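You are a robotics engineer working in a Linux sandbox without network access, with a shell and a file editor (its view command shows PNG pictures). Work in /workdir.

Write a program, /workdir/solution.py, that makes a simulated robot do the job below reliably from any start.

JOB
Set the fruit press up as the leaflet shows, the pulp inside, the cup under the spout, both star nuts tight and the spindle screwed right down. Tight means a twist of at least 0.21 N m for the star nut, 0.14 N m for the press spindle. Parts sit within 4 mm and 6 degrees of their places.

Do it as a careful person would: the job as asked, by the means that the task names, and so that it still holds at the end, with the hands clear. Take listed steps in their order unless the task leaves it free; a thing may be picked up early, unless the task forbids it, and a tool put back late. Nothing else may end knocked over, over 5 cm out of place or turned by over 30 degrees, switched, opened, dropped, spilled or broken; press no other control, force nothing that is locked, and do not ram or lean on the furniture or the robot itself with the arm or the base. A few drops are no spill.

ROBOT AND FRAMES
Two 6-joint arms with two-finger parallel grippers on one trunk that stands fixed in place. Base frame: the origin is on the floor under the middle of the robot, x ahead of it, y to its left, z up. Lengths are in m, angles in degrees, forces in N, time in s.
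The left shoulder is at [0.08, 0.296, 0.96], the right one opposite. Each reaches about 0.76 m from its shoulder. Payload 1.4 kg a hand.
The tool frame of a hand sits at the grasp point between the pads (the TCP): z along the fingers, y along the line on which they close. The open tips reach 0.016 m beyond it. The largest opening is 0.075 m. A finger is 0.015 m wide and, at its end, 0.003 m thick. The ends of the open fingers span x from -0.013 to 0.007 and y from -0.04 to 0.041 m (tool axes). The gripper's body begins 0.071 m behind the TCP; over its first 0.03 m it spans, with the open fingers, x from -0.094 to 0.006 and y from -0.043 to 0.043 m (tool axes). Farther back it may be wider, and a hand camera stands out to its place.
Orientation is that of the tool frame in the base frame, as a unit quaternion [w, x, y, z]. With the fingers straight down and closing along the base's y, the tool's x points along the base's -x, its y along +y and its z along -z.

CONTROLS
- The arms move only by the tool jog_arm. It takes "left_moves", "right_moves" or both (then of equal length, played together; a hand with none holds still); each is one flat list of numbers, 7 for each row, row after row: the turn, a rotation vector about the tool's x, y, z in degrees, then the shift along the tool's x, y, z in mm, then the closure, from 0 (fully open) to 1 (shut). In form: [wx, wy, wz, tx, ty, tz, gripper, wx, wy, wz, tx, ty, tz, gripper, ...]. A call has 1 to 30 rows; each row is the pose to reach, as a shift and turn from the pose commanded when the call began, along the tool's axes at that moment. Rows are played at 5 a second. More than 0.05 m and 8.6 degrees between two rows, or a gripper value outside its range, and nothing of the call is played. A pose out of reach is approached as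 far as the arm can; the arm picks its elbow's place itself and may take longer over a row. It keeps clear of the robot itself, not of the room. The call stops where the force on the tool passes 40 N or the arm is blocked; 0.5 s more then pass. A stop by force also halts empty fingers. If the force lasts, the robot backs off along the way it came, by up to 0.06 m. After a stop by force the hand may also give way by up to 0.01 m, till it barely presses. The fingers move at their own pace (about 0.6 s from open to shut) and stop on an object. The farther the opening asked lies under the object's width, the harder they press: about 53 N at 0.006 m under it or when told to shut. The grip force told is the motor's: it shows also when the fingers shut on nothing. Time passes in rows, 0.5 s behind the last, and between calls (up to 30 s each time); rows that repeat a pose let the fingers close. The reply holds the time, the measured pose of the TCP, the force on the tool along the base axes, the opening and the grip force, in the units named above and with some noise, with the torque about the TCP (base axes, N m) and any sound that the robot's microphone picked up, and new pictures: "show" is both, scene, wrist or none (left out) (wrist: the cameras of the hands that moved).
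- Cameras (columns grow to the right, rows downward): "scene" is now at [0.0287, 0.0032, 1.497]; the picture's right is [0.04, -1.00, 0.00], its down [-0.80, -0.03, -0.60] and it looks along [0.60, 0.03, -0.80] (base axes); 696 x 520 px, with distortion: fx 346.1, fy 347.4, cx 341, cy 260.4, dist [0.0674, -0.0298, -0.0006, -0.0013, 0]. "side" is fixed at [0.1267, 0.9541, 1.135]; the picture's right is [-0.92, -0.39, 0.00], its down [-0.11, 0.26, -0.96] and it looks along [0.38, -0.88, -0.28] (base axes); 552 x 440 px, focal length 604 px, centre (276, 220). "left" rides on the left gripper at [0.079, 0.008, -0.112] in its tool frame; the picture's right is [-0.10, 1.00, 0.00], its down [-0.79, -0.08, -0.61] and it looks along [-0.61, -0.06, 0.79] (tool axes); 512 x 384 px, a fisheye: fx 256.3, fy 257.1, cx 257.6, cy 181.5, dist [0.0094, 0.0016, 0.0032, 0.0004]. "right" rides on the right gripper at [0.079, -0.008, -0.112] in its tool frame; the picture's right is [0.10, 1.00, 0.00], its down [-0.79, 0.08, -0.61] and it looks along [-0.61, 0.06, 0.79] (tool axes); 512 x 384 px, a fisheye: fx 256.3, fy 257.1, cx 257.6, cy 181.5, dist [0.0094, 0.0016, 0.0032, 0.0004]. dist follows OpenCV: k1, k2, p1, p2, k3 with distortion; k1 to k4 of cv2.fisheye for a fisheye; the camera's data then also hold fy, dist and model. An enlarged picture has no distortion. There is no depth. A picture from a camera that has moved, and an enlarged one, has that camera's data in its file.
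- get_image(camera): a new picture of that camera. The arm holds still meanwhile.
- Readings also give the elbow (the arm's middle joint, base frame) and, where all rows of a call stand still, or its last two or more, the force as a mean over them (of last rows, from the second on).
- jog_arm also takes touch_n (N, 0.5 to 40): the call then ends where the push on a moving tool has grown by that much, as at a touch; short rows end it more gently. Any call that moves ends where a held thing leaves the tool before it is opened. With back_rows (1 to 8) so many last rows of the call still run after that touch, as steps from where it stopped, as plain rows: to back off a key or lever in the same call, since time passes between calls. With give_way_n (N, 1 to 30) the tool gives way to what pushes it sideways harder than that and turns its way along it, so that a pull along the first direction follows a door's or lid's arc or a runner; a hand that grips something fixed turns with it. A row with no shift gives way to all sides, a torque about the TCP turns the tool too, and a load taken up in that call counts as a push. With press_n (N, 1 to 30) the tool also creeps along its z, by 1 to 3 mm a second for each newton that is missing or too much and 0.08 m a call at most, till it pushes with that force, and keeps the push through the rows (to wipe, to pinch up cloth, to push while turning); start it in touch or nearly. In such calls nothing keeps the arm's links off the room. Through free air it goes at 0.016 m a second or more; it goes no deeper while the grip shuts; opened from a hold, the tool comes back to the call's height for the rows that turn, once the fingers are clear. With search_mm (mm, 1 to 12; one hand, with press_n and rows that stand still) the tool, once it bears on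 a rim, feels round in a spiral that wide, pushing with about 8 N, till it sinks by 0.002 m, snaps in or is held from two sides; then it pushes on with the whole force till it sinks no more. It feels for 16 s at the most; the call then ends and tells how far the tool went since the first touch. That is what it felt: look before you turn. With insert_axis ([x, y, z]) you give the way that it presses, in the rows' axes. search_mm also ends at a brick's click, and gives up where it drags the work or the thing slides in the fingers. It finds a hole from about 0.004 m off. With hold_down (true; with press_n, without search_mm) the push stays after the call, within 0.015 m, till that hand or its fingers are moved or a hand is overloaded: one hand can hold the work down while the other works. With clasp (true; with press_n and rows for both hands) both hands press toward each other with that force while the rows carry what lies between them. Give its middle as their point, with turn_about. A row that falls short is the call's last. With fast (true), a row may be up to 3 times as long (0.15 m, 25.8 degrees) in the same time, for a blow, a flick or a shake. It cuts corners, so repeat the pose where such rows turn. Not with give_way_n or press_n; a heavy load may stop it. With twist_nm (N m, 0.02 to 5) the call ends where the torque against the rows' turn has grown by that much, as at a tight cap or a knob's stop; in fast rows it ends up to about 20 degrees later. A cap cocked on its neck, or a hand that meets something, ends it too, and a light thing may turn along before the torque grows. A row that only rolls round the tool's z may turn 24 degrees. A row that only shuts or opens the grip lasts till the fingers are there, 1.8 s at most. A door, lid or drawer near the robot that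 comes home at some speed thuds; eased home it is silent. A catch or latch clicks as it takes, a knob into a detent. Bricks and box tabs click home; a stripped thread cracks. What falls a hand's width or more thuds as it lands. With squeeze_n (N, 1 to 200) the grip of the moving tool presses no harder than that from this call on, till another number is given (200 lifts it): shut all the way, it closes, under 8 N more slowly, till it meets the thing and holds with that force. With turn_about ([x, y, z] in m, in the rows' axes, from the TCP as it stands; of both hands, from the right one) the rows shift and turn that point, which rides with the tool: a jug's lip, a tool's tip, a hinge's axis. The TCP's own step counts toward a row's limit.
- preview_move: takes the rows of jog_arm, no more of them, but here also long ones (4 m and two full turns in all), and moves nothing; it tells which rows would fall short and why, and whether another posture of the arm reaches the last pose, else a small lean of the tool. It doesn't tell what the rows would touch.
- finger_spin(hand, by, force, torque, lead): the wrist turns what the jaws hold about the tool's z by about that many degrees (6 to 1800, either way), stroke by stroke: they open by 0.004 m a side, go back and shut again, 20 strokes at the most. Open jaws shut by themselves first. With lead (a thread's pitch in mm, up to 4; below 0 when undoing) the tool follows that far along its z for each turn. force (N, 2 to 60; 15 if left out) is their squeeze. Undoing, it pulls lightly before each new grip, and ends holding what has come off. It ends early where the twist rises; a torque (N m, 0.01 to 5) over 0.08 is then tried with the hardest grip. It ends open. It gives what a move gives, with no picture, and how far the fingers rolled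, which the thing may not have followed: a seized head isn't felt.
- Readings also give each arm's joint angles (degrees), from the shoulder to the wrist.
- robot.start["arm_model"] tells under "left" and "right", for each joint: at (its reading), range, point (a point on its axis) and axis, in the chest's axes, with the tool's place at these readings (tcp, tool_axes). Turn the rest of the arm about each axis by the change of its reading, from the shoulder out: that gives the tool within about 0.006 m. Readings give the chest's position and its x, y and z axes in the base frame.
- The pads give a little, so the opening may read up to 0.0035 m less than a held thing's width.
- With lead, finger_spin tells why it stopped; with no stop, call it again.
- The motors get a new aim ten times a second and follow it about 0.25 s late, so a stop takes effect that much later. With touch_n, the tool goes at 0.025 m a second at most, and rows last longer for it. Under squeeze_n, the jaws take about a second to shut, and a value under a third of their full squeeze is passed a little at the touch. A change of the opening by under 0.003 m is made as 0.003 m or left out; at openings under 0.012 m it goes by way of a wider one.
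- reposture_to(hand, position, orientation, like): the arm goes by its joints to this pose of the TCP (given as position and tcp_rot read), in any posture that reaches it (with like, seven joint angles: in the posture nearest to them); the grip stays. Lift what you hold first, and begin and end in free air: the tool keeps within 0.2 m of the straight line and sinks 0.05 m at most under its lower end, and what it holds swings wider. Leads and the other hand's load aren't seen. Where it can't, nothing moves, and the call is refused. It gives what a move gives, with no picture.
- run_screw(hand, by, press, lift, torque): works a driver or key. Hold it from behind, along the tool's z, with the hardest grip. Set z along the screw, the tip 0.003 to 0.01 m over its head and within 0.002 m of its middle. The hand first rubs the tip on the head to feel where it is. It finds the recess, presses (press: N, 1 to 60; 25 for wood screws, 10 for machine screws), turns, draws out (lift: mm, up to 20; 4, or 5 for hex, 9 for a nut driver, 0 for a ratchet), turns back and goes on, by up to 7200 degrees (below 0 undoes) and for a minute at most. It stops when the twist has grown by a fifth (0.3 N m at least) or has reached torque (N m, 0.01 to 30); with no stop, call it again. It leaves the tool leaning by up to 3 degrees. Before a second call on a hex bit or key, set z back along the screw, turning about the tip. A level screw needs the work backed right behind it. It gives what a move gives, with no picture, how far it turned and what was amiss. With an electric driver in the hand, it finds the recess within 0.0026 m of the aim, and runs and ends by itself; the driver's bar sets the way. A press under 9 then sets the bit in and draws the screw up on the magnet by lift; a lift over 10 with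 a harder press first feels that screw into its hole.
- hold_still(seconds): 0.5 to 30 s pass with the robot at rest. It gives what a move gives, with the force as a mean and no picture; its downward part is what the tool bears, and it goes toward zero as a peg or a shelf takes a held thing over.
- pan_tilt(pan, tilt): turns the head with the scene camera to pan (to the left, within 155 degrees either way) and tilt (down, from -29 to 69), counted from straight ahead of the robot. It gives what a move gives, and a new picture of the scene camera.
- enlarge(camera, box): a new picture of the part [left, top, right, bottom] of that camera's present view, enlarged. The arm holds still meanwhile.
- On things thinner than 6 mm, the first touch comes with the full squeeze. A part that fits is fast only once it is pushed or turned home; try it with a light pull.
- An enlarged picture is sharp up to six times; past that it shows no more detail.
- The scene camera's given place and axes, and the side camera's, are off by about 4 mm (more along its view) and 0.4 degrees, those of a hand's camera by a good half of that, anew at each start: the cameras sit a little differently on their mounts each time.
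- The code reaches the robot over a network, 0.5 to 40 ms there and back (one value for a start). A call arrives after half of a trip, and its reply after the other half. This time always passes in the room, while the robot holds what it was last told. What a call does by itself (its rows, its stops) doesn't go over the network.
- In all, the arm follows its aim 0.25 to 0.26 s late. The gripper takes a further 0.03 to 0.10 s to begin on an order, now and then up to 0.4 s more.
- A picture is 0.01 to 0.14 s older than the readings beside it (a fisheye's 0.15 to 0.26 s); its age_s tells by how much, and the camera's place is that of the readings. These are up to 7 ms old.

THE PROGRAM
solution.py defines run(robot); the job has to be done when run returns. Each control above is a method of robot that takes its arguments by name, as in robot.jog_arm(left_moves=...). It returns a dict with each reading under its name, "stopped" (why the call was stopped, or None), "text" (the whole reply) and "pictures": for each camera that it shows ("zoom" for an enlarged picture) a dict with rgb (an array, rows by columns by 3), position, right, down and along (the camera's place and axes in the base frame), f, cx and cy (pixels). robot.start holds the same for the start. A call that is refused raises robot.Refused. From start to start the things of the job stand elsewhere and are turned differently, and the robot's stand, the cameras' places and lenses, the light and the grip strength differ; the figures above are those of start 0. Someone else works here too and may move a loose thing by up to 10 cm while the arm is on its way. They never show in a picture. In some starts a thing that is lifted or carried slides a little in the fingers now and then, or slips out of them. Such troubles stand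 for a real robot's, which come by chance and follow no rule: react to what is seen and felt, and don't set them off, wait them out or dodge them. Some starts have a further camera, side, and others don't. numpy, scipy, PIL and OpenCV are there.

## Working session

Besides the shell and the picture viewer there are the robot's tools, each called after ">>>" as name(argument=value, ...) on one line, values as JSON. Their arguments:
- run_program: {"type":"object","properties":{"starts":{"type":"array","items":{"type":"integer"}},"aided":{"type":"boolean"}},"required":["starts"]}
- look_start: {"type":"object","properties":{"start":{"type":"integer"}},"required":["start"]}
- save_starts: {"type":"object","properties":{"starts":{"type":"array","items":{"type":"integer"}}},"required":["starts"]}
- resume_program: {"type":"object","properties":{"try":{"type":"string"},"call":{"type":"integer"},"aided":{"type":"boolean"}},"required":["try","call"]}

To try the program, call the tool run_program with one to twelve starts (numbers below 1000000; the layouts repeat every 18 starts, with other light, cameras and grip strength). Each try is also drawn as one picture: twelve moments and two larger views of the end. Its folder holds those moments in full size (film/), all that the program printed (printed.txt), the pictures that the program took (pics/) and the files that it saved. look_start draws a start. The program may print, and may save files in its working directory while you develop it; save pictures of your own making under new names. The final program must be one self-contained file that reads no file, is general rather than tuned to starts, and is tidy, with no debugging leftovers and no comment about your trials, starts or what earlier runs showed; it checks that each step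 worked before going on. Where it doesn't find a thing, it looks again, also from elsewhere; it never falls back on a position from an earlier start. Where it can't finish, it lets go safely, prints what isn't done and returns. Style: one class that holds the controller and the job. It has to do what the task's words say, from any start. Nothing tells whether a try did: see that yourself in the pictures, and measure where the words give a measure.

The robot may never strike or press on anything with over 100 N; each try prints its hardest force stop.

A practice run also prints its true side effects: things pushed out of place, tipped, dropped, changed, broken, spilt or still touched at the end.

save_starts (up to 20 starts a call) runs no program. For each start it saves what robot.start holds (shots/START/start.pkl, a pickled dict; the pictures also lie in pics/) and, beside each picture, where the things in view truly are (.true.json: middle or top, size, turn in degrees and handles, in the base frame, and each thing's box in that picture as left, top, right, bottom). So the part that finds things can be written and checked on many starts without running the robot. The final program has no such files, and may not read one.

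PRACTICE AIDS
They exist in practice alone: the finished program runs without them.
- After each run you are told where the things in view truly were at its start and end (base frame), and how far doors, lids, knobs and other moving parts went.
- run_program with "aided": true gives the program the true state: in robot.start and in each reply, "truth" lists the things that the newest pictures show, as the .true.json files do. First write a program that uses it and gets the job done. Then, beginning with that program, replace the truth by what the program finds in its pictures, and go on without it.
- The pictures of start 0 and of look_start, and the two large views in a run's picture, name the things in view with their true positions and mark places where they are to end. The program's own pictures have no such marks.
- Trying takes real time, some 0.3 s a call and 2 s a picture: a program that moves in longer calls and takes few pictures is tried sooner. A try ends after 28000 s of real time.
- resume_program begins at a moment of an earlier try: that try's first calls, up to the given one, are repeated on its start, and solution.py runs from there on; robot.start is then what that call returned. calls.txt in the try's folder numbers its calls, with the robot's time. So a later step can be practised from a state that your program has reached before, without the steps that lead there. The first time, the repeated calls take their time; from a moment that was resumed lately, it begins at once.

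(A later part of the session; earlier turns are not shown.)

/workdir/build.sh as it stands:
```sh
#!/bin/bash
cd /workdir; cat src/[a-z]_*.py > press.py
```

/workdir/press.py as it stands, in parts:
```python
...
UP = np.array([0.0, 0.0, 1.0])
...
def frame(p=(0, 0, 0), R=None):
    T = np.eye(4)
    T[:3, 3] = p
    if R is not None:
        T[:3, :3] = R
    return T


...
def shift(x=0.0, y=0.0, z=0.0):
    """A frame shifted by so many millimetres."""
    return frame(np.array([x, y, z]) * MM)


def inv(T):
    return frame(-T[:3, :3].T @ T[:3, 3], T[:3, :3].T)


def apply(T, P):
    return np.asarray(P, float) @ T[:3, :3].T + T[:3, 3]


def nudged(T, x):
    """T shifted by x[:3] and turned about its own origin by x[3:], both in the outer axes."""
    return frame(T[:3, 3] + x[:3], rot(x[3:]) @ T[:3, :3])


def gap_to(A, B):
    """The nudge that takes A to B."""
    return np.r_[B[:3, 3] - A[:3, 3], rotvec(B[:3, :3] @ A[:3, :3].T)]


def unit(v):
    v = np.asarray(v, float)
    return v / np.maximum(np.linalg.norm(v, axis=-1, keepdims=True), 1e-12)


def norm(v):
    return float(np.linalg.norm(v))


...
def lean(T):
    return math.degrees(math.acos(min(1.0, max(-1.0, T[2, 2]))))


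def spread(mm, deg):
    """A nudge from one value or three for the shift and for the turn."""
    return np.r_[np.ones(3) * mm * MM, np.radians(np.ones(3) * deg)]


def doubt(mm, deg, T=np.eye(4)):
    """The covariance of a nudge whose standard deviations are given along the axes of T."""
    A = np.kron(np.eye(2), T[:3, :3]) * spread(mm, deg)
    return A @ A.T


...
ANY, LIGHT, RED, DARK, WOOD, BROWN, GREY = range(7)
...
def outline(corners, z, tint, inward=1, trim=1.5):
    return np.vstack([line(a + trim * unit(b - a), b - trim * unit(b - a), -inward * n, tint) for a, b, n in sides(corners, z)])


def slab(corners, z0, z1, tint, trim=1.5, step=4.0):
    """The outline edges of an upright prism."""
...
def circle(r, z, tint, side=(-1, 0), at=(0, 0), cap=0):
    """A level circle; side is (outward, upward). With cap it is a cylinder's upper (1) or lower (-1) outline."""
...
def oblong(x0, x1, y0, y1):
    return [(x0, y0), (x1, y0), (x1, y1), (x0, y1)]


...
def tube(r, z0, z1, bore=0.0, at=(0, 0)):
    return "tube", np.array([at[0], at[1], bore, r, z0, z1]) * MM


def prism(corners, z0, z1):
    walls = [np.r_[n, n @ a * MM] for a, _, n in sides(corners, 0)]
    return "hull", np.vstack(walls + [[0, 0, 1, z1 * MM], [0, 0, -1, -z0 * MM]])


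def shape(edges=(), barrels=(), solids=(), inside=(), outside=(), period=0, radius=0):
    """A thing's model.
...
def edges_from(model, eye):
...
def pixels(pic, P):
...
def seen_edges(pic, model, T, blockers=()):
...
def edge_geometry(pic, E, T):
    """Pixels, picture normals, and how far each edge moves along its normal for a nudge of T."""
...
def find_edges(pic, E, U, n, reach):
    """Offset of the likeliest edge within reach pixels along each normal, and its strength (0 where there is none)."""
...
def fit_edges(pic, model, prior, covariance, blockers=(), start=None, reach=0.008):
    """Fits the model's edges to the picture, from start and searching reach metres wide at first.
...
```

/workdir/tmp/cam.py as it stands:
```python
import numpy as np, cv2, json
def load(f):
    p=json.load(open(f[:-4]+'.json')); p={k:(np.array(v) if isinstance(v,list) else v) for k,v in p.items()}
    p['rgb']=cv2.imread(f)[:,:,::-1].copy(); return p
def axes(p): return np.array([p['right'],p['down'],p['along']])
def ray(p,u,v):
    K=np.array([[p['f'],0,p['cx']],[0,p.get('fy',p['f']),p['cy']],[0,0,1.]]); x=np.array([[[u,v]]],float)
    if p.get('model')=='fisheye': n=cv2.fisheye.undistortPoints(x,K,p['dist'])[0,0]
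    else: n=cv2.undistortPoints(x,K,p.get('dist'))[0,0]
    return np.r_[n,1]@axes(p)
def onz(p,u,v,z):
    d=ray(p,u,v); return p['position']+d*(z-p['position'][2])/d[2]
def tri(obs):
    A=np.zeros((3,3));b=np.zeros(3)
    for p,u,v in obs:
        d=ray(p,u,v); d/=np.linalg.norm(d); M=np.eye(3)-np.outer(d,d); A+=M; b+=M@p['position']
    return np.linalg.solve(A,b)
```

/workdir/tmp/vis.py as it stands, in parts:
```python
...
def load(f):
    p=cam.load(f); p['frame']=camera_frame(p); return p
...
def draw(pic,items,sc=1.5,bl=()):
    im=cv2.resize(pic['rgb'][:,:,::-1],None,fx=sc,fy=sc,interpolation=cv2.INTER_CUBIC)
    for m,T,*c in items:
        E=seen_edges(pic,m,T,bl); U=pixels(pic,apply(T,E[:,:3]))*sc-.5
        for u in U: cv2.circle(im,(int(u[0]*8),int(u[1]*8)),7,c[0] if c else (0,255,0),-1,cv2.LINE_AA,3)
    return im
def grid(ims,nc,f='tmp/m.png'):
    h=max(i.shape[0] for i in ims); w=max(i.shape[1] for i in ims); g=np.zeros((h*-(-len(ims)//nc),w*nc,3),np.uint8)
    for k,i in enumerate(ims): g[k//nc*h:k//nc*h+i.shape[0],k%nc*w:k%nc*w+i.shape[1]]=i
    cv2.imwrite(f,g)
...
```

```bash
cd /workdir && cat tmp/vis.py tmp/fake.py tmp/partfit.py tmp/t1.py tmp/mont.py; ls start0/pics runs; cat runs/012_start0/log.txt | head -30; cat runs/012_start0/printed.txt
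```

```text
import sys; sys.path[:0]=['/workdir/tmp','/workdir']
from press import *
import glob,json,pickle,time
import cam
np.set_printoptions(suppress=True,linewidth=200,precision=2)
def load(f):
    p=cam.load(f); p['frame']=camera_frame(p); return p
def truth(s,name):
    o={}
    for f in glob.glob(f'/workdir/shots/{s}/pics/*.true.json'):
        for t in json.load(open(f))['things']:
            if t['name']==name: o[tuple(t['centre'])]=t
    return list(o.values())
def base_true(s):
    t=truth(s,'press base')[0]; return flat(*t['centre'][:2],0.74,t['yaw']-90)@frame((-0.030,0,0))
def draw(pic,items,sc=1.5,bl=()):
    im=cv2.resize(pic['rgb'][:,:,::-1],None,fx=sc,fy=sc,interpolation=cv2.INTER_CUBIC)
    for m,T,*c in items:
        E=seen_edges(pic,m,T,bl); U=pixels(pic,apply(T,E[:,:3]))*sc-.5
        for u in U: cv2.circle(im,(int(u[0]*8),int(u[1]*8)),7,c[0] if c else (0,255,0),-1,cv2.LINE_AA,3)
    return im
def grid(ims,nc,f='tmp/m.png'):
    h=max(i.shape[0] for i in ims); w=max(i.shape[1] for i in ims); g=np.zeros((h*-(-len(ims)//nc),w*nc,3),np.uint8)
    for k,i in enumerate(ims): g[k//nc*h:k//nc*h+i.shape[0],k%nc*w:k%nc*w+i.shape[1]]=i
    cv2.imwrite(f,g)
PAL=np.array([[0,0,0],[255,255,255],[0,0,255],[40,40,40],[0,220,255],[30,80,140],[220,170,130]],np.uint8)
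def scene(s): return load(sorted(glob.glob(f'/workdir/survey/{s}/*scene.png'))[-1])
def rectified(p,im,z=.75,step=.002):
    Y,X=np.meshgrid(np.arange(.62,-.62,-step),np.arange(.84,.12,-step)); return sample(im,pixels(p,np.stack([X,Y,0*X+z],-1)))
from vis import *
class Fake:
    """replays survey pictures"""
    def __init__(s,k):
        s.start=pickle.load(open(f'/workdir/shots/{k}/start.pkl','rb')); s.k=k; s.base={a:b for a,b in s.start.items() if a!='pictures'}
    def jog_arm(s,**kw): return dict(s.base)
    def pan_tilt(s,**kw): return dict(s.base,pictures={'scene':cam.load(sorted(glob.glob(f'/workdir/survey/{s.k}/*scene.png'))[-1])})
    def enlarge(s,**kw): return dict(s.base,pictures={'zoom':cam.load(sorted(glob.glob(f'/workdir/survey/{s.k}/*zoom.png'))[0])})
def surveyed(k):
    j=FruitPress(Fake(k)); j.survey(); return j
def show(j,p,sc=1.0):
    return draw(p,[(j.shape_of(n),T,(255,0,255) if n=='spindle' else (0,255,0)) for n,T in j.place.items() if n not in('leaflet','base')],sc)
import sys; sys.path[:0]=['tmp','old']
from basefit import *
from cam import onz
Ci=lambda r,z,t,side=(-1,0),at=(0,0),n=48: circle(r,z,t,side,at,2*np.pi*r/(n+.5))
def o(p): return type('o',(),p)
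def strainer(p):
    g=o(p); return shape([Ci(g.R,g.h,ANY),Ci(g.Ri,g.h,ANY),Ci(g.Rb,0,ANY),Ci(g.Rf,g.f,ANY)],[],[tube(g.R,0,g.h,g.Ri-.3),tube(g.R,0,g.f)])
def hoop(p):
    g=o(p); return shape([Ci(g.R,g.h,ANY),Ci(g.Ri,g.h,ANY),Ci(g.R,0,ANY),Ci(g.Ri,g.f,ANY)],[],[tube(g.R,0,g.h,g.R-4),tube(g.R,g.f,g.h,g.Ri)])
def plate(p):
    g=o(p); return shape([contour(Ci(g.R,g.t,WOOD)),contour(Ci(g.R,0,WOOD),-1),Ci(g.r,g.h,ANY,n=24),Ci(g.ri,g.h,ANY,n=24),Ci(g.r,g.t,DARK,n=24)],[(0,0,g.r,14,30,DARK)],[tube(g.R,0,g.t),tube(g.r,0,g.h)])
def beam(p):
    g=o(p); E=[]
    for z,sg in((g.t,1),(0,-1)):
        for s in(1,-1):
            E+=[contour(line((-90,s*g.W,z),(90,s*g.W,z),(0,-s,0),RED),sg),contour(line((s*g.L,-8,z),(s*g.L,8,z),(-s,0,0),RED,2),sg)]
    for s in(1,-1): E.append(Ci(g.hr,g.t,LIGHT,(1,0),(s*g.hx,0),16))
    E+=[Ci(g.r,g.h,WOOD,n=24),Ci(g.ri,g.h,WOOD,(1,0),n=24)]
    return shape(E,[],[prism(oblong(-g.L,g.L,-g.W,g.W),0,g.t),tube(g.r,0,g.h)])
def cup(p):
    g=o(p); return shape([Ci(g.R,g.h,ANY),Ci(g.Ri,g.h,ANY),Ci(g.R,0,ANY)],[(0,0,g.R,4,36,ANY)],[tube(g.R,0,g.h,g.Ri),tube(g.R,0,3)])
def nut(p):
    g=o(p); return shape([contour(Ci(g.R,g.h,DARK)),contour(Ci(g.R,g.z0,DARK),-1),contour(Ci(g.r,0,DARK),-1)],[(0,0,g.R,8,16,DARK)],[tube(g.R,g.z0,g.h),tube(g.r,0,g.h)])
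def parcel(p):
    g=o(p); return shape([contour(Ci(g.r,g.h,WOOD)),contour(Ci(g.r,0,WOOD),-1)],[(0,0,g.R,15,39,WOOD)],[tube(g.r,0,g.h)])
SH=dict(strainer=(strainer,dict(R=41.5,Ri=38.5,h=18,Rb=41,Rf=33,f=2),'strainer dish'),hoop=(hoop,dict(R=62.5,Ri=46,h=16,f=12),'top hoop'),plate=(plate,dict(R=44.5,t=12,r=11.5,ri=8,h=34),'pressing plate'),
 beam=(beam,dict(W=15,L=102,t=18,hr=4.7,hx=86,r=11,ri=6.3,h=24),'cross beam'),parcel=(parcel,dict(r=27,R=30,h=54),'apple pulp parcel'),cup=(cup,dict(R=25,Ri=22.5,h=42),None),nut=(nut,dict(R=15,h=18,z0=6,r=10),None))
close=dict(beam='046',plate='051',strainer='055',hoop='060',cup='064',nut='039')
out=[]
for name in sys.argv[1:]:
    build,p,tn=SH[name]; m=build(p); views=[]; L=[]
    if tn:
        for s in (0,4,9,12,15,11,3):
            t=truth(s,tn); W=flat(*t['centre'][:2],0.74,t['yaw']); Z=sorted(glob.glob(f'survey/{s}/*zoom.png'))
            L+=[(Z[1 if name=='parcel' else 2],W),(Z[3],W)]
            if s==4 and name in close: L.append((f'runs/007_start4/pics/{close[name]}_zoom.png',W))
    else:
        for xy in {'cup':[(0.488,-0.315)],'nut':[(0.225,0.261),(0.224,0.028)]}[name]:
            W=flat(*xy,0.74); L+=[(f,W) for f in glob.glob('survey/4/*zoom.png')+[f'runs/007_start4/pics/{n}_zoom.png' for n in (close[name],'030','046')]]
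    for f,W in L:
        pic=load(f); T0=inv(camera_frame(pic))@W; hand=pic['rgb'].shape[0]==512; sd=spread((20,20,6),3) if hand else spread(5,0.4); rng=np.random.default_rng(0)
        if len(seen_edges(pic,m,T0))<25: continue
        c=[posefit(pic,m,nudged(T0,rng.normal(size=6)*sd*.7*(k>0)),(20,12,8,5,4,3),sd) for k in range(30 if hand else 10)]
        T,q=max(c,key=lambda a:a[1])
        if q>0.5 or hand: views.append([pic,T,T0,sd]); print(f[-22:-9],round(q,2),end='; ')
    print(); bundle(views,build,p,list(p),(8,6,5,4,4,3,3,3,2,2,2,2)); m=build(p)
    for v in sorted(views,key=lambda v:-v[0]['f']/v[1][2,3])[:3]:
        u=pixels(v[0],apply(v[1],[0,0,0.012])); r=v[0]['f']/v[1][2,3]*{'beam':.11,'hoop':.075,'nut':.025}.get(name,.055); sc=130/r
        im=draw(v[0],m,v[1],sc); out.append(cv2.getRectSubPix(im,(260,260),tuple(u*sc)))
out+=[out[0]*0]*(-len(out)%6)
cv2.imwrite('tmp/m.png',np.vstack([np.hstack(out[i:i+6]) for i in range(0,len(out),6)]))
from vis import *
V,place=pickle.load(open('runs/012_start0/views.pkl','rb')); ims=[]; cur={}
for n,p,T,bl in V:
    m=rack_shape(range(10)) if n=='rack' else SHAPES[kind_of(n)]
    T2,sh,H=fit_edges(p,m,T,doubt((8,8,.7),(.3,.3,5)),bl,reach=.012)
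    print(n,round(sh,2),gap_to(T,T2)/spread(1,1),round(colour_match(p,m,T2)[0],2))
    if n in('rack','block','spindle','parcel','nut0','cup'): ims.append(draw(p,[(m,T2)],.72,bl))
grid(ims,5)
import sys,cv2,numpy as np
out=sys.argv[1]; nc=int(sys.argv[2]); fs=sys.argv[3:]
ims=[cv2.imread(f) for f in fs]
h=max(i.shape[0] for i in ims); w=max(i.shape[1] for i in ims)
nr=(len(ims)+nc-1)//nc
g=np.zeros((nr*h,nc*w,3),np.uint8)
for k,(i,f) in enumerate(zip(ims,fs)):
    r,c=divmod(k,nc); g[r*h:r*h+i.shape[0],c*w:c*w+i.shape[1]]=i
    cv2.putText(g,f.split('/')[-1][:-4],(c*w+3,r*h+14),0,0.45,(0,255,255),1)
cv2.imwrite(out,g)
runs:
002_start0
003_start0
004_start1
004_start13
004_start2
005_start0
005_start3
005_start4
005_start5
005_start6
005_start7
005_start8
005_start9
006_start10
006_start11
006_start12
006_start14
006_start15
006_start16
006_start17
007_start4
008_start12
008_start8
009_start12
009_start8
010_start4
011_start0
011_start4
012_start0

start0/pics:
000_left.json
000_left.png
000_right.json
000_right.png
000_scene.json
000_scene.png
000_side.json
000_side.png
scene True moved [ 0.44 -0.11 -7.46  0.11  0.1   0.01]
left True moved [-11.07  -0.06   5.09  -0.21  -0.68  -2.54]
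left True moved [-5.99  1.84  0.68 -0.08 -0.12 -0.57]
left True moved [ 3.43 -1.51 -1.1   0.32  0.06  0.31]
left True moved [-0.5   2.37  1.74 -0.24 -0.1   0.13]
left True moved [ 0.1   0.82  0.47  0.04 -0.05 -0.05]
left True moved [-1.84  1.69  1.07 -0.05 -0.11 -0.08]
right True moved [ 7.86 25.97 10.25 -4.78 -1.02  0.78]
right True moved [-3.83 -0.91 -0.37 -0.08 -0.24 -0.08]
right True moved [-1.82  4.73  0.42 -0.67  0.04 -0.03]
right True moved [ 0.79  0.91 -1.13 -0.04 -0.12 -0.13]
right True moved [ 0.24  1.46  0.89 -0.1  -0.1   0.06]
right True moved [ 3.34 -1.14 -0.88 -0.04  0.02  0.08]
left zero [-0.09  0.19  0.04  0.59  1.94  1.38] +- [0.42 0.27 0.27 0.3  0.07 0.34] lash [ 0.15  0.04 -0.01  0.06  0.05  0.03] mount [ 3.06  1.04 -2.13 -0.05  0.03 -0.03] [0.54 0.78 0.91 0.1  0.1  0.29] base [535.08  56.33 739.72] -0.03014946929290586 cpu 5.620432306 18
lag [[-0.   -0.14 -0.13  0.02  0.11  0.02]
 [ 0.34  1.39  0.83  0.81  0.71  0.52]]
right zero [-1.5   1.45 -1.81  5.15  1.53 -2.11] +- [0.13 0.28 0.29 0.24 0.1  0.34] lash [ 0.22  0.07 -0.12 -0.04  0.08  0.08] mount [-1.23  0.08  2.4   0.04  0.37 -0.  ] [0.91 0.94 1.11 0.14 0.12 0.29] base [530.86  48.46 739.64] -0.8526995360331329 cpu 11.313232765 68
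lag [[-0.04 -0.2  -0.01 -0.28  0.12 -0.03]
 [ 0.36  1.35  0.84  0.72  0.9   0.61]]
cpu 13.406954543 90
```

View /workdir/start0/pics/000_scene.png

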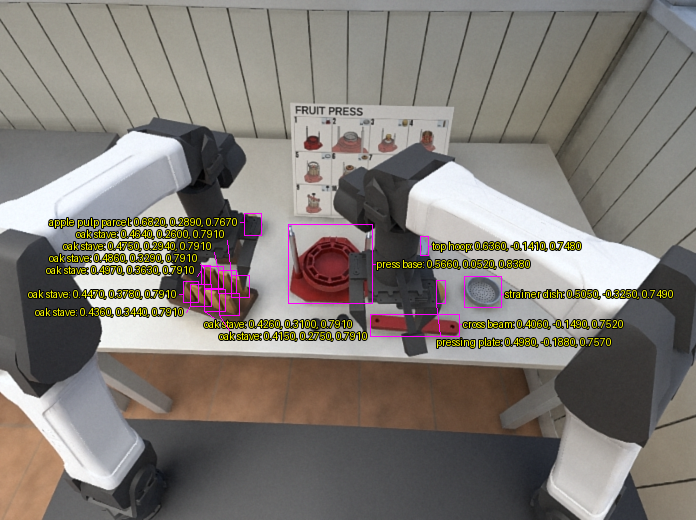

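View /workdir/start0/pics/000_side.png

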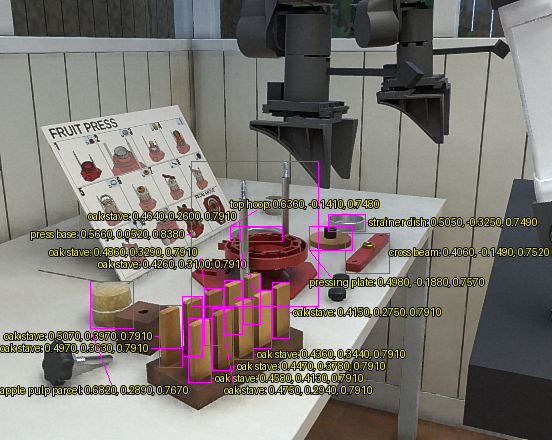

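```bash
cd /workdir && ./build.sh && cat > tmp/t1.py <<'E'
from vis import *
V,place=pickle.load(open('runs/012_start0/views.pkl','rb')); ims=[]
for k,(n,p,T,bl) in enumerate(V):
    print(k,n,p['rgb'].shape,round(p['f']),p['frame'][:3,3]*1e3,T[:3,3]*1e3)
    if n in('block','spindle','nut0'): ims.append(cv2.resize(p['rgb'][:,:,::-1],None,fx=.75,fy=.75,interpolation=cv2.INTER_AREA))
grid(ims,4)
E
PYTHONPATH=tmp timeout 100 python tmp/t1.py; cat old/a_vision.py | grep -n "^def " ; sed -n 1,200p tmp/basefit.py | grep -n "def " 
```

```text
13:def frame(p=(0, 0, 0), R=None):
21:def rot(w):
25:def rotvec(R):
29:def rot_z(deg):
33:def flat(x, y, z, yaw=0.0):
37:def inv(T):
41:def apply(T, P):
45:def nudged(T, x):
50:def gap_to(A, B):
55:def unit(v):
60:def norm(v):
64:def heading(v):
68:def wrap(deg, period=360.0):
72:def lean(T):
76:def spread(mm, deg):
87:def line(a, b, side, tint, step=4.0):
95:def outline(corners, z, tint, inward=1, trim=1.5, step=4.0):
105:def circle(r, z, tint, side=(-1, 0), at=(0, 0), step=4.0):
114:def contour(E, sign=1):
120:def oblong(x0, x1, y0, y1):
124:def polygon(n, apothem, first=0.0):
129:def turned(corners, deg):
133:def tube(r, z0, z1, bore=0.0, at=(0, 0)):
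137:def prism(corners, z0, z1):
144:def shape(edges=(), barrels=(), solids=()):
149:def edges_from(model, eye):
160:def hidden(solids, P, eye, skin=0.4 * MM):
183:def camera_frame(pic):
188:def pixels(pic, C):
205:def sample(image, U):
210:def smoothed(pic, sigma):
217:def in_picture(pic, U, margin=3):
222:def seen_edges(pic, model, T, blockers=()):
236:def edge_geometry(pic, E, T):
247:def edge_profiles(pic, E, U, n, reach, stride=1.0):
260:def find_edges(pic, E, U, n, reach, floor=0.025):
6:def base(p):
10:    def O(c,z,t,inw,trim,n):
30:def draw(pic,m,T,sc=1.5,bl=()):
34:def visible_idx(pic,m,T):
37:def posefit(pic,m,T,reaches,sd):
47:def bundle(views,build,p,free,iters,log=True):
63:def truth(s,name):
67:def base_true(s):Traceback (most recent call last):
  File "/workdir/tmp/t1.py", line 1, in <module>
    from vis import *
  File "/workdir/tmp/vis.py", line 2, in <module>
    from press import *
  File "/workdir/press.py", line 10, in <module>
    import cv2
ModuleNotFoundError: No module named 'cv2'
```

View /workdir/tmp/m.png

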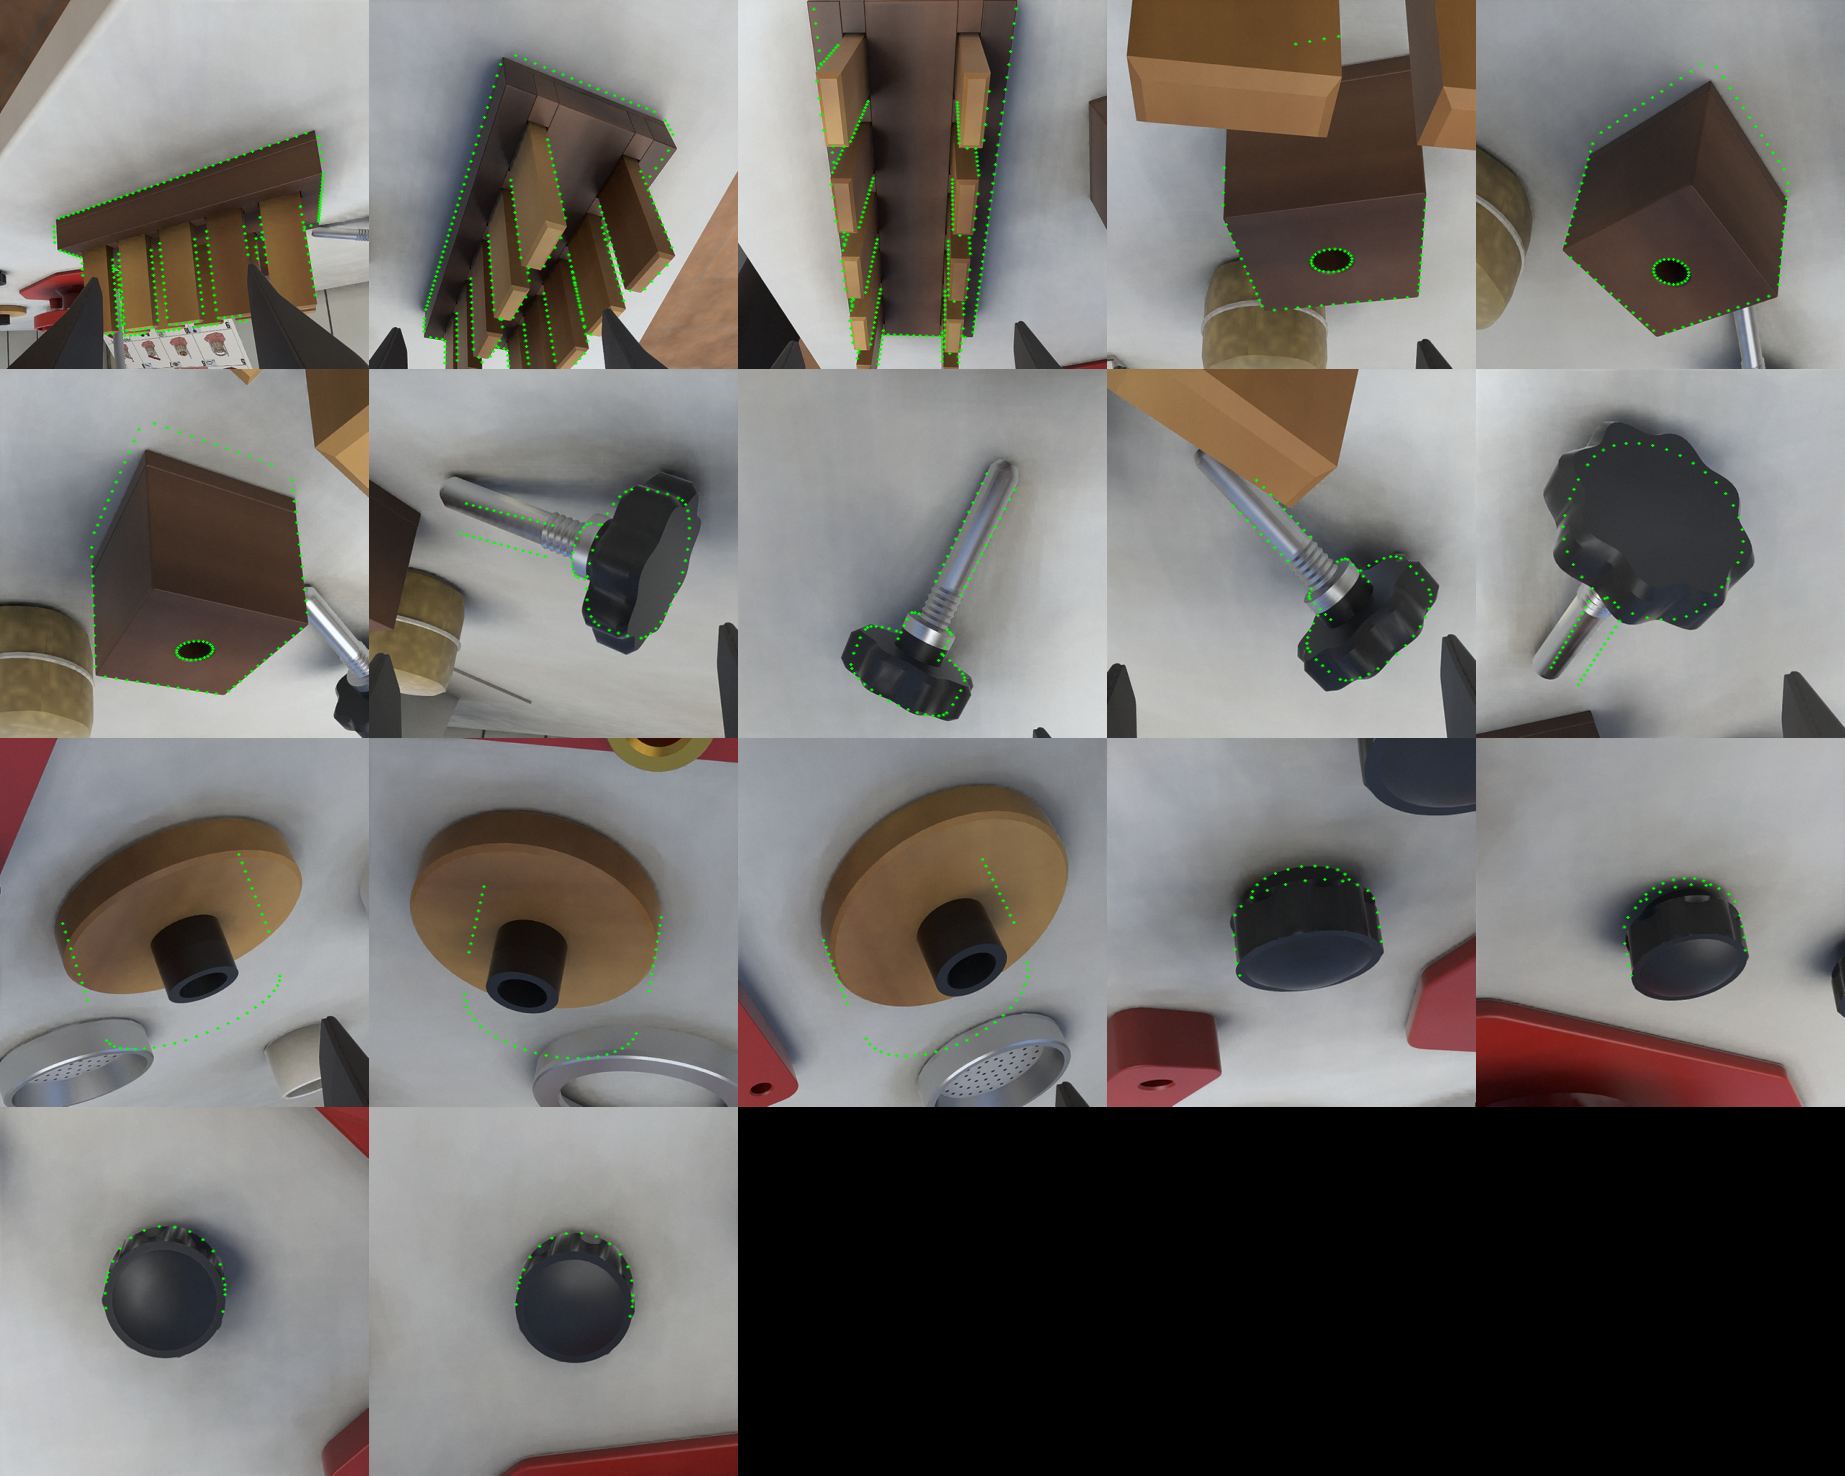

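```bash
cd /workdir && cat > tmp/bundle.py <<'E'
from vis import *
import press
def all_edges(pic,m,T):
    return edges_from(m,apply(inv(T),pic['frame'][:3,3]))
def bundle(views,build,p,free,T,Tsd,reaches,vsd=spread(1.0,.15)):
    """views: (pic,blockers). one world pose T + per view nudges + params"""
    nv=len(views); X=np.zeros((nv,6)); T0=T.copy(); p0=dict(p)
    for reach in reaches:
        m=build(p); ms=[build({**p,k:p[k]+1e-4}) for k in free]; N=len(free)+6+6*nv
        H=np.zeros((N,N)); b=np.zeros(N); sh=[]
        for i,(pic,bl) in enumerate(views):
            Ti=nudged(T,X[i]); A=all_edges(pic,m,Ti); S=seen_edges(pic,m,Ti,bl)
            if len(S)<8: continue
            idx=[int(np.argmin(np.abs(A-s).sum(1))) for s in S]
            U,n,J=edge_geometry(pic,S,Ti); sc=pic['f']/norm(Ti[:3,3]-pic['frame'][:3,3]); w_=max(2.5,reach*1e-3*sc)
            d,st=find_edges(pic,S,U,n,w_)
            Jp=np.stack([((pixels(pic,apply(Ti,all_edges(pic,mm,Ti)[idx,:3]))-U)*n).sum(1)*1e4 for mm in ms],1)
            F=np.zeros((len(S),N)); F[:,:len(free)]=Jp; F[:,len(free):len(free)+6]=J; F[:,len(free)+6+6*i:][:,:6]=J
            w=np.sqrt(st.clip(0,.2)/.2)/(1+(d/(.5*w_))**2)/(.5*w_)**2
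            H+=F.T@(F*w[:,None]); b+=F.T@(w*d); sh.append(np.mean((np.abs(d)<2)&(st>0)))
        pr=np.r_[np.ones(len(free))/4**2,1/Tsd**2,np.tile(1/vsd**2,nv)]; cur=np.r_[[p[k]-p0[k] for k in free],gap_to(T0,T),X.ravel()]
        x=np.linalg.solve(H+np.diag(pr),b-pr*cur)
        for k,v in zip(free,x): p[k]+=v
        T=nudged(T,x[len(free):len(free)+6]); X+=x[len(free)+6:].reshape(-1,6)
    sd=np.sqrt(np.diag(np.linalg.inv(H+np.diag(pr))))
    print({k:(round(p[k],1),round(s,1)) for k,s in zip(free,sd)},'share',np.round(sh,2),'z',T[2,3]*1e3,'lean',lean(T))
    return [nudged(T,x) for x in X],T
def o(p): return type('o',(),p)
def tri(views,us):
    A=np.zeros((3,3)); b=np.zeros(3)
    for pic,u in zip(views,us):
        if u is None: continue
        d=unit(pic['frame'][:3,:3]@[(u[0]-pic['cx'])/pic['f'],(u[1]-pic['cy'])/pic['f'],1]); M=np.eye(3)-np.outer(d,d); A+=M; b+=M@pic['frame'][:3,3]
    return np.linalg.solve(A,b)
E
cat > tmp/t1.py <<'E'
from bundle import *
V,place=pickle.load(open('runs/012_start0/views.pkl','rb')); ims=[]
def views(n): return [(p,bl) for m,p,T,bl in V if m==n]
def block(p):
    g=o(p); body=oblong(-g.a,g.a,-g.b,g.b)
    return shape([slab(body,0,g.h,BROWN),circle(g.r,g.h,LIGHT,(1,0))],[],[prism(body,0,g.h)])
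def nut(p):
    g=o(p); return shape([circle(g.R,g.h,DARK,cap=1),circle(g.Rf,0,DARK,cap=-1)],[(0,0,g.Rm,7,14,DARK)],[tube(g.R-.3,0,g.h)])
def rack(p):
    g=o(p); body=oblong(-g.a,g.a,-g.b,g.b); E=[slab(body,0,g.h,BROWN,3,5)]; S=[prism(body,0,g.h)]
    for y in(-g.y,g.y):
        for k in range(-2,3):
            c=oblong(k*g.x-g.w,k*g.x+g.w,y-g.t,y+g.t); e=slab(c,g.h+3.3,g.top,WOOD,2.5,4.1); E.append(e[(e[:,2]>.0285)&(e[:,5]**2>.5)])
            E.append(outline(oblong(k*g.x-g.w2,k*g.x+g.w2,y-g.t2,y+g.t2),96,ANY)); S.append(prism(c,6,g.top))
    return shape(E,[],S)
def spindle(p):
    g=o(p); return shape([circle(g.Rk,g.k1,DARK,cap=1),circle(g.Rk,g.k0,DARK,cap=-1),circle(2,0,ANY,cap=-1),circle(g.rc,g.c0,ANY,cap=-1),circle(g.rc,g.c1,ANY)],
      [(0,0,g.Rk,g.k0+2.1,g.k1-2.1,DARK),(0,0,g.rs,8,40,ANY),(0,0,g.rc,g.c0+1.1,g.c1-1.1,ANY)],[tube(g.rs-.3,4,g.c0),tube(g.rc,g.c0,g.k0),tube(g.Rk,g.k0,g.k1)])
for n,build,p in (('block',block,dict(a=26.1,b=26.1,h=47.1,r=6)),('nut0',nut,dict(R=14.5,h=17,Rf=13,Rm=14.5)),('rack',rack,dict(a=98.1,b=45.1,h=24,y=26,x=36,w=12.1,t=4.6,top=93.7,w2=10.1,t2=2.6))):
    vs=views(n); T=place[n]
    if n=='block': T=T@shift(-8,0,0) if 0 else T
    T=max([fit_edges(vs[1][0],build(p),T,doubt((8,8,.5),(.2,.2,5)),vs[1][1],nudged(T,np.random.default_rng(k).normal(size=6)*spread((5,5,0),(0,0,3))),.01) for k in range(12)],key=lambda f:f[1])[0]
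    Ts,T=bundle(vs,build,p,list(p),T,spread((9,9,.4),(.1,.1,6)),(4,3,3,2,2,1.5,1.5,1,1,1,.7,.7))
    ims+=[draw(v[0],[(build(p),t)],.72,v[1]) for v,t in zip(vs,Ts)]
vs=views('spindle'); s=.72
tip=tri([v[0] for v in vs],[np.array([441-369,487-369])/s,np.array([1006-738,459-369])/s,np.array([1196-1107,452-369])/s,None])
top=tri([v[0] for v in vs],[np.array([667-369,572-369])/s,None,None,np.array([1660-1476,515-369])/s])
print(tip,top,norm(top-tip))
z=unit(top-tip); y=unit(np.cross(UP,z)); T=frame(tip,np.c_[np.cross(y,z),y,z]); L=norm(top-tip)*1e3
p=dict(Rk=26,k1=L,k0=L-14,rc=9,c0=L-30,c1=L-23,rs=5.2)
Ts,T=bundle(vs,spindle,p,list(p),T,spread(3,3),(3,3,2,2,1.5,1.5,1,1,1,.7,.7))
ims+=[draw(v[0],[(spindle(p),t)],.72,v[1]) for v,t in zip(vs,Ts)]
print(apply(T,[[0,0,0],[0,0,p['k0']*1e-3]]))
grid(ims,5)
E
cd tmp && ln -sfn ../runs runs && ln -sfn . tmp && timeout 200 python t1.py
```

```text
{'a': (np.float64(27.8), np.float64(0.1)), 'b': (np.float64(27.8), np.float64(0.1)), 'h': (np.float64(47.8), np.float64(0.2)), 'r': (np.float64(6.4), np.float64(0.1))} share [0.92 1.   1.  ] z 739.5967885565904 lean 0.28291228032227933
{'R': (np.float64(14.6), np.float64(0.1)), 'h': (np.float64(16.1), np.float64(0.8)), 'Rf': (np.float64(13.0), np.float64(4.0)), 'Rm': (np.float64(14.4), np.float64(0.1))} share [1.   1.   1.   0.94] z 739.5533288565554 lean 0.013910364926462108
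{'a': (np.float64(96.3), np.float64(0.2)), 'b': (np.float64(45.9), np.float64(0.1)), 'h': (np.float64(25.3), np.float64(0.3)), 'y': (np.float64(26.3), np.float64(0.1)), 'x': (np.float64(36.0), np.float64(0.1)), 'w': (np.float64(11.8), np.float64(0.1)), 't': (np.float64(4.6), np.float64(0.1)), 'top': (np.float64(93.7), np.float64(4.0)), 'w2': (np.float64(10.9), np.float64(0.1)), 't2': (np.float64(3.6), np.float64(0.0))} share [0.74 0.71 0.81] z 740.0205670387919 lean 0.07022794927760971
[0.6  0.4  0.74] [0.63 0.47 0.77] 0.08455662853299484
{'Rk': (np.float64(26.3), np.float64(0.1)), 'k1': (np.float64(82.3), np.float64(0.4)), 'k0': (np.float64(70.5), np.float64(0.3)), 'rc': (np.float64(10.1), np.float64(0.1)), 'c0': (np.float64(56.9), np.float64(0.3)), 'c1': (np.float64(62.0), np.float64(0.3)), 'rs': (np.float64(4.7), np.float64(0.1))} share [0.68 0.81 0.75 0.62] z 744.173394168741 lean 72.55737821902878
[[0.6  0.4  0.74]
 [0.63 0.46 0.77]]
```

View /workdir/tmp/m.png

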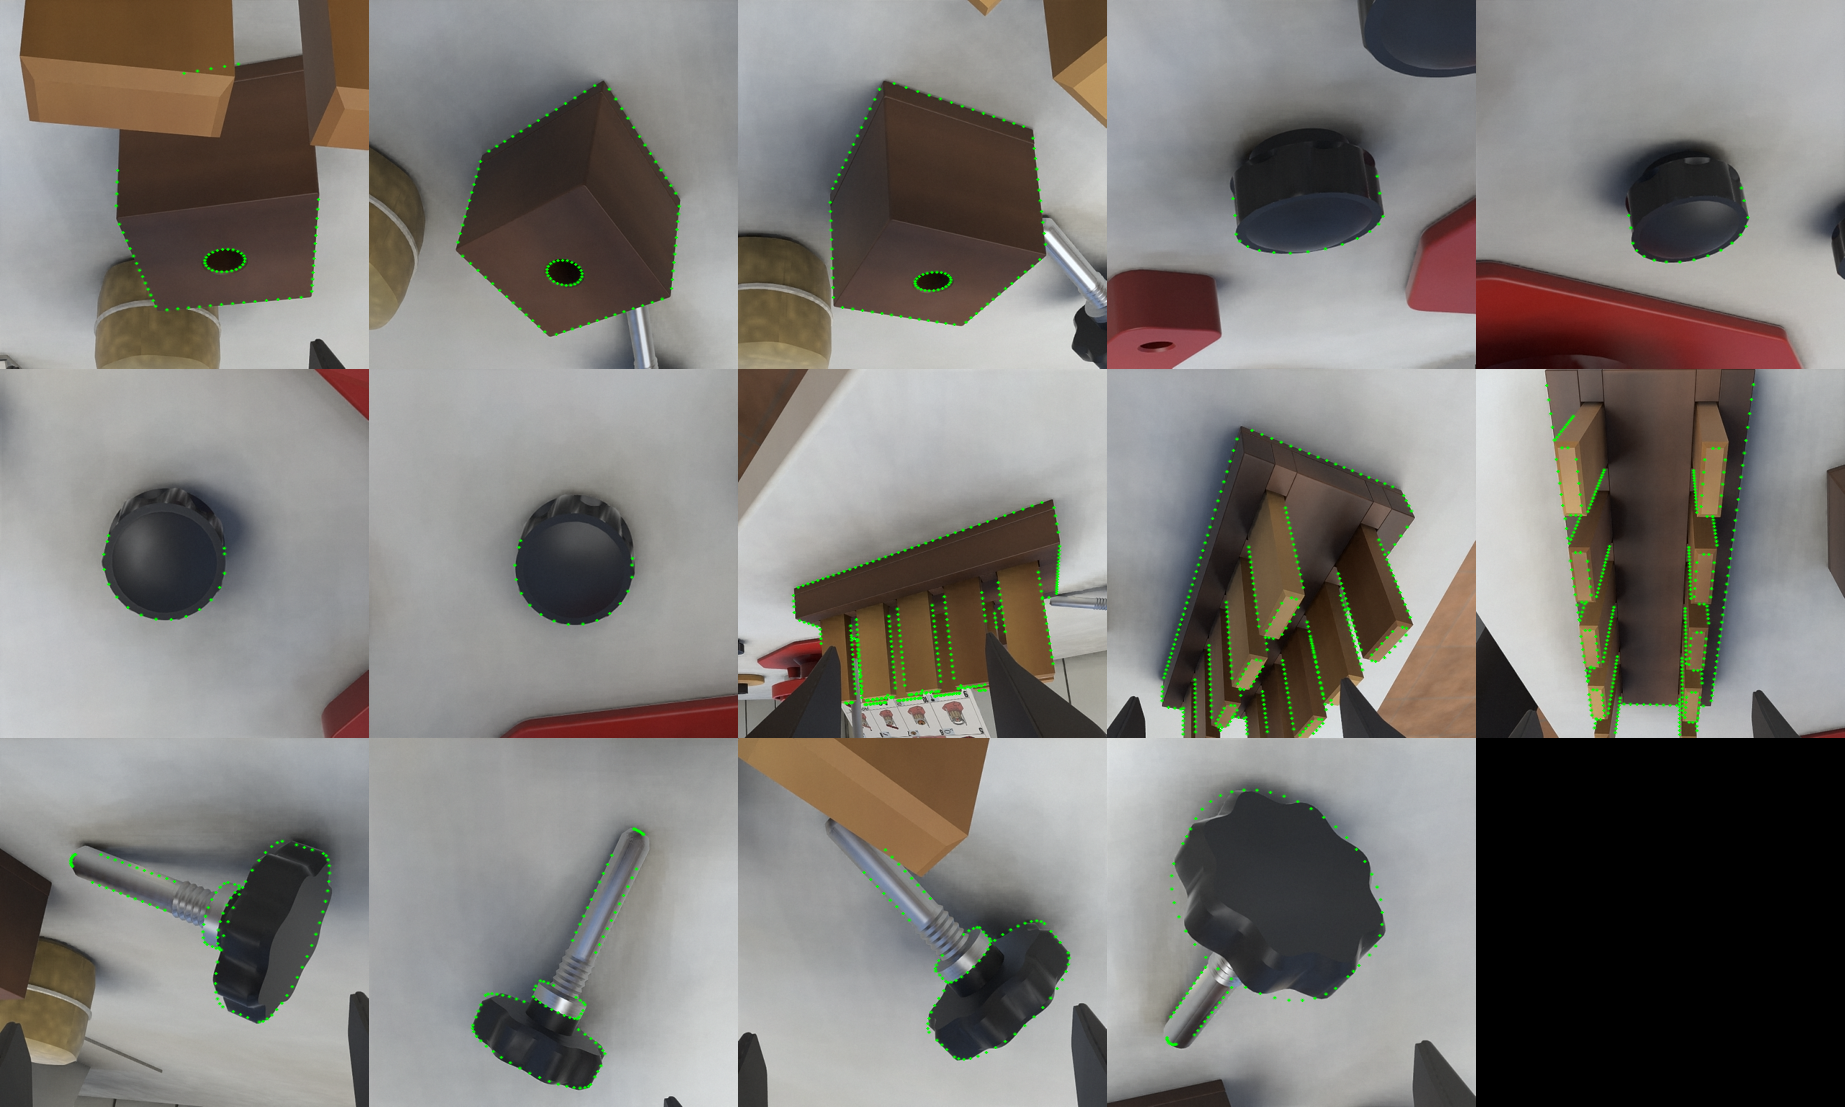

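```bash
cd /workdir && cat > tmp/t2.py <<'E'
from bundle import *
V,place=pickle.load(open('runs/012_start0/views.pkl','rb')); ims=[]
g=lambda im:(255*(im/255.)**.5).astype(np.uint8)
for n,p,T,bl in V:
    if n=='nut0' and len(ims)<2: ims.append(g(cv2.resize(p['rgb'][120:400,130:410,::-1],(560,560),interpolation=cv2.INTER_CUBIC)))
p=[p for n,p,T,bl in V if n=='spindle'][1]; ims.append(g(cv2.resize(p['rgb'][110:500,70:460,::-1],(560,560),interpolation=cv2.INTER_CUBIC)))
grid(ims,3)
E
timeout 100 python tmp/t2.py; ls runs/007_start4/pics | grep zoom.png | tr '\n' ' '; ls pics | head -40
```

```text
006_zoom.png 010_zoom.png 015_zoom.png 019_zoom.png 024_zoom.png 029_zoom.png 030_zoom.png 035_zoom.png 039_zoom.png 046_zoom.png 051_zoom.png 055_zoom.png 060_zoom.png 064_zoom.png 
```

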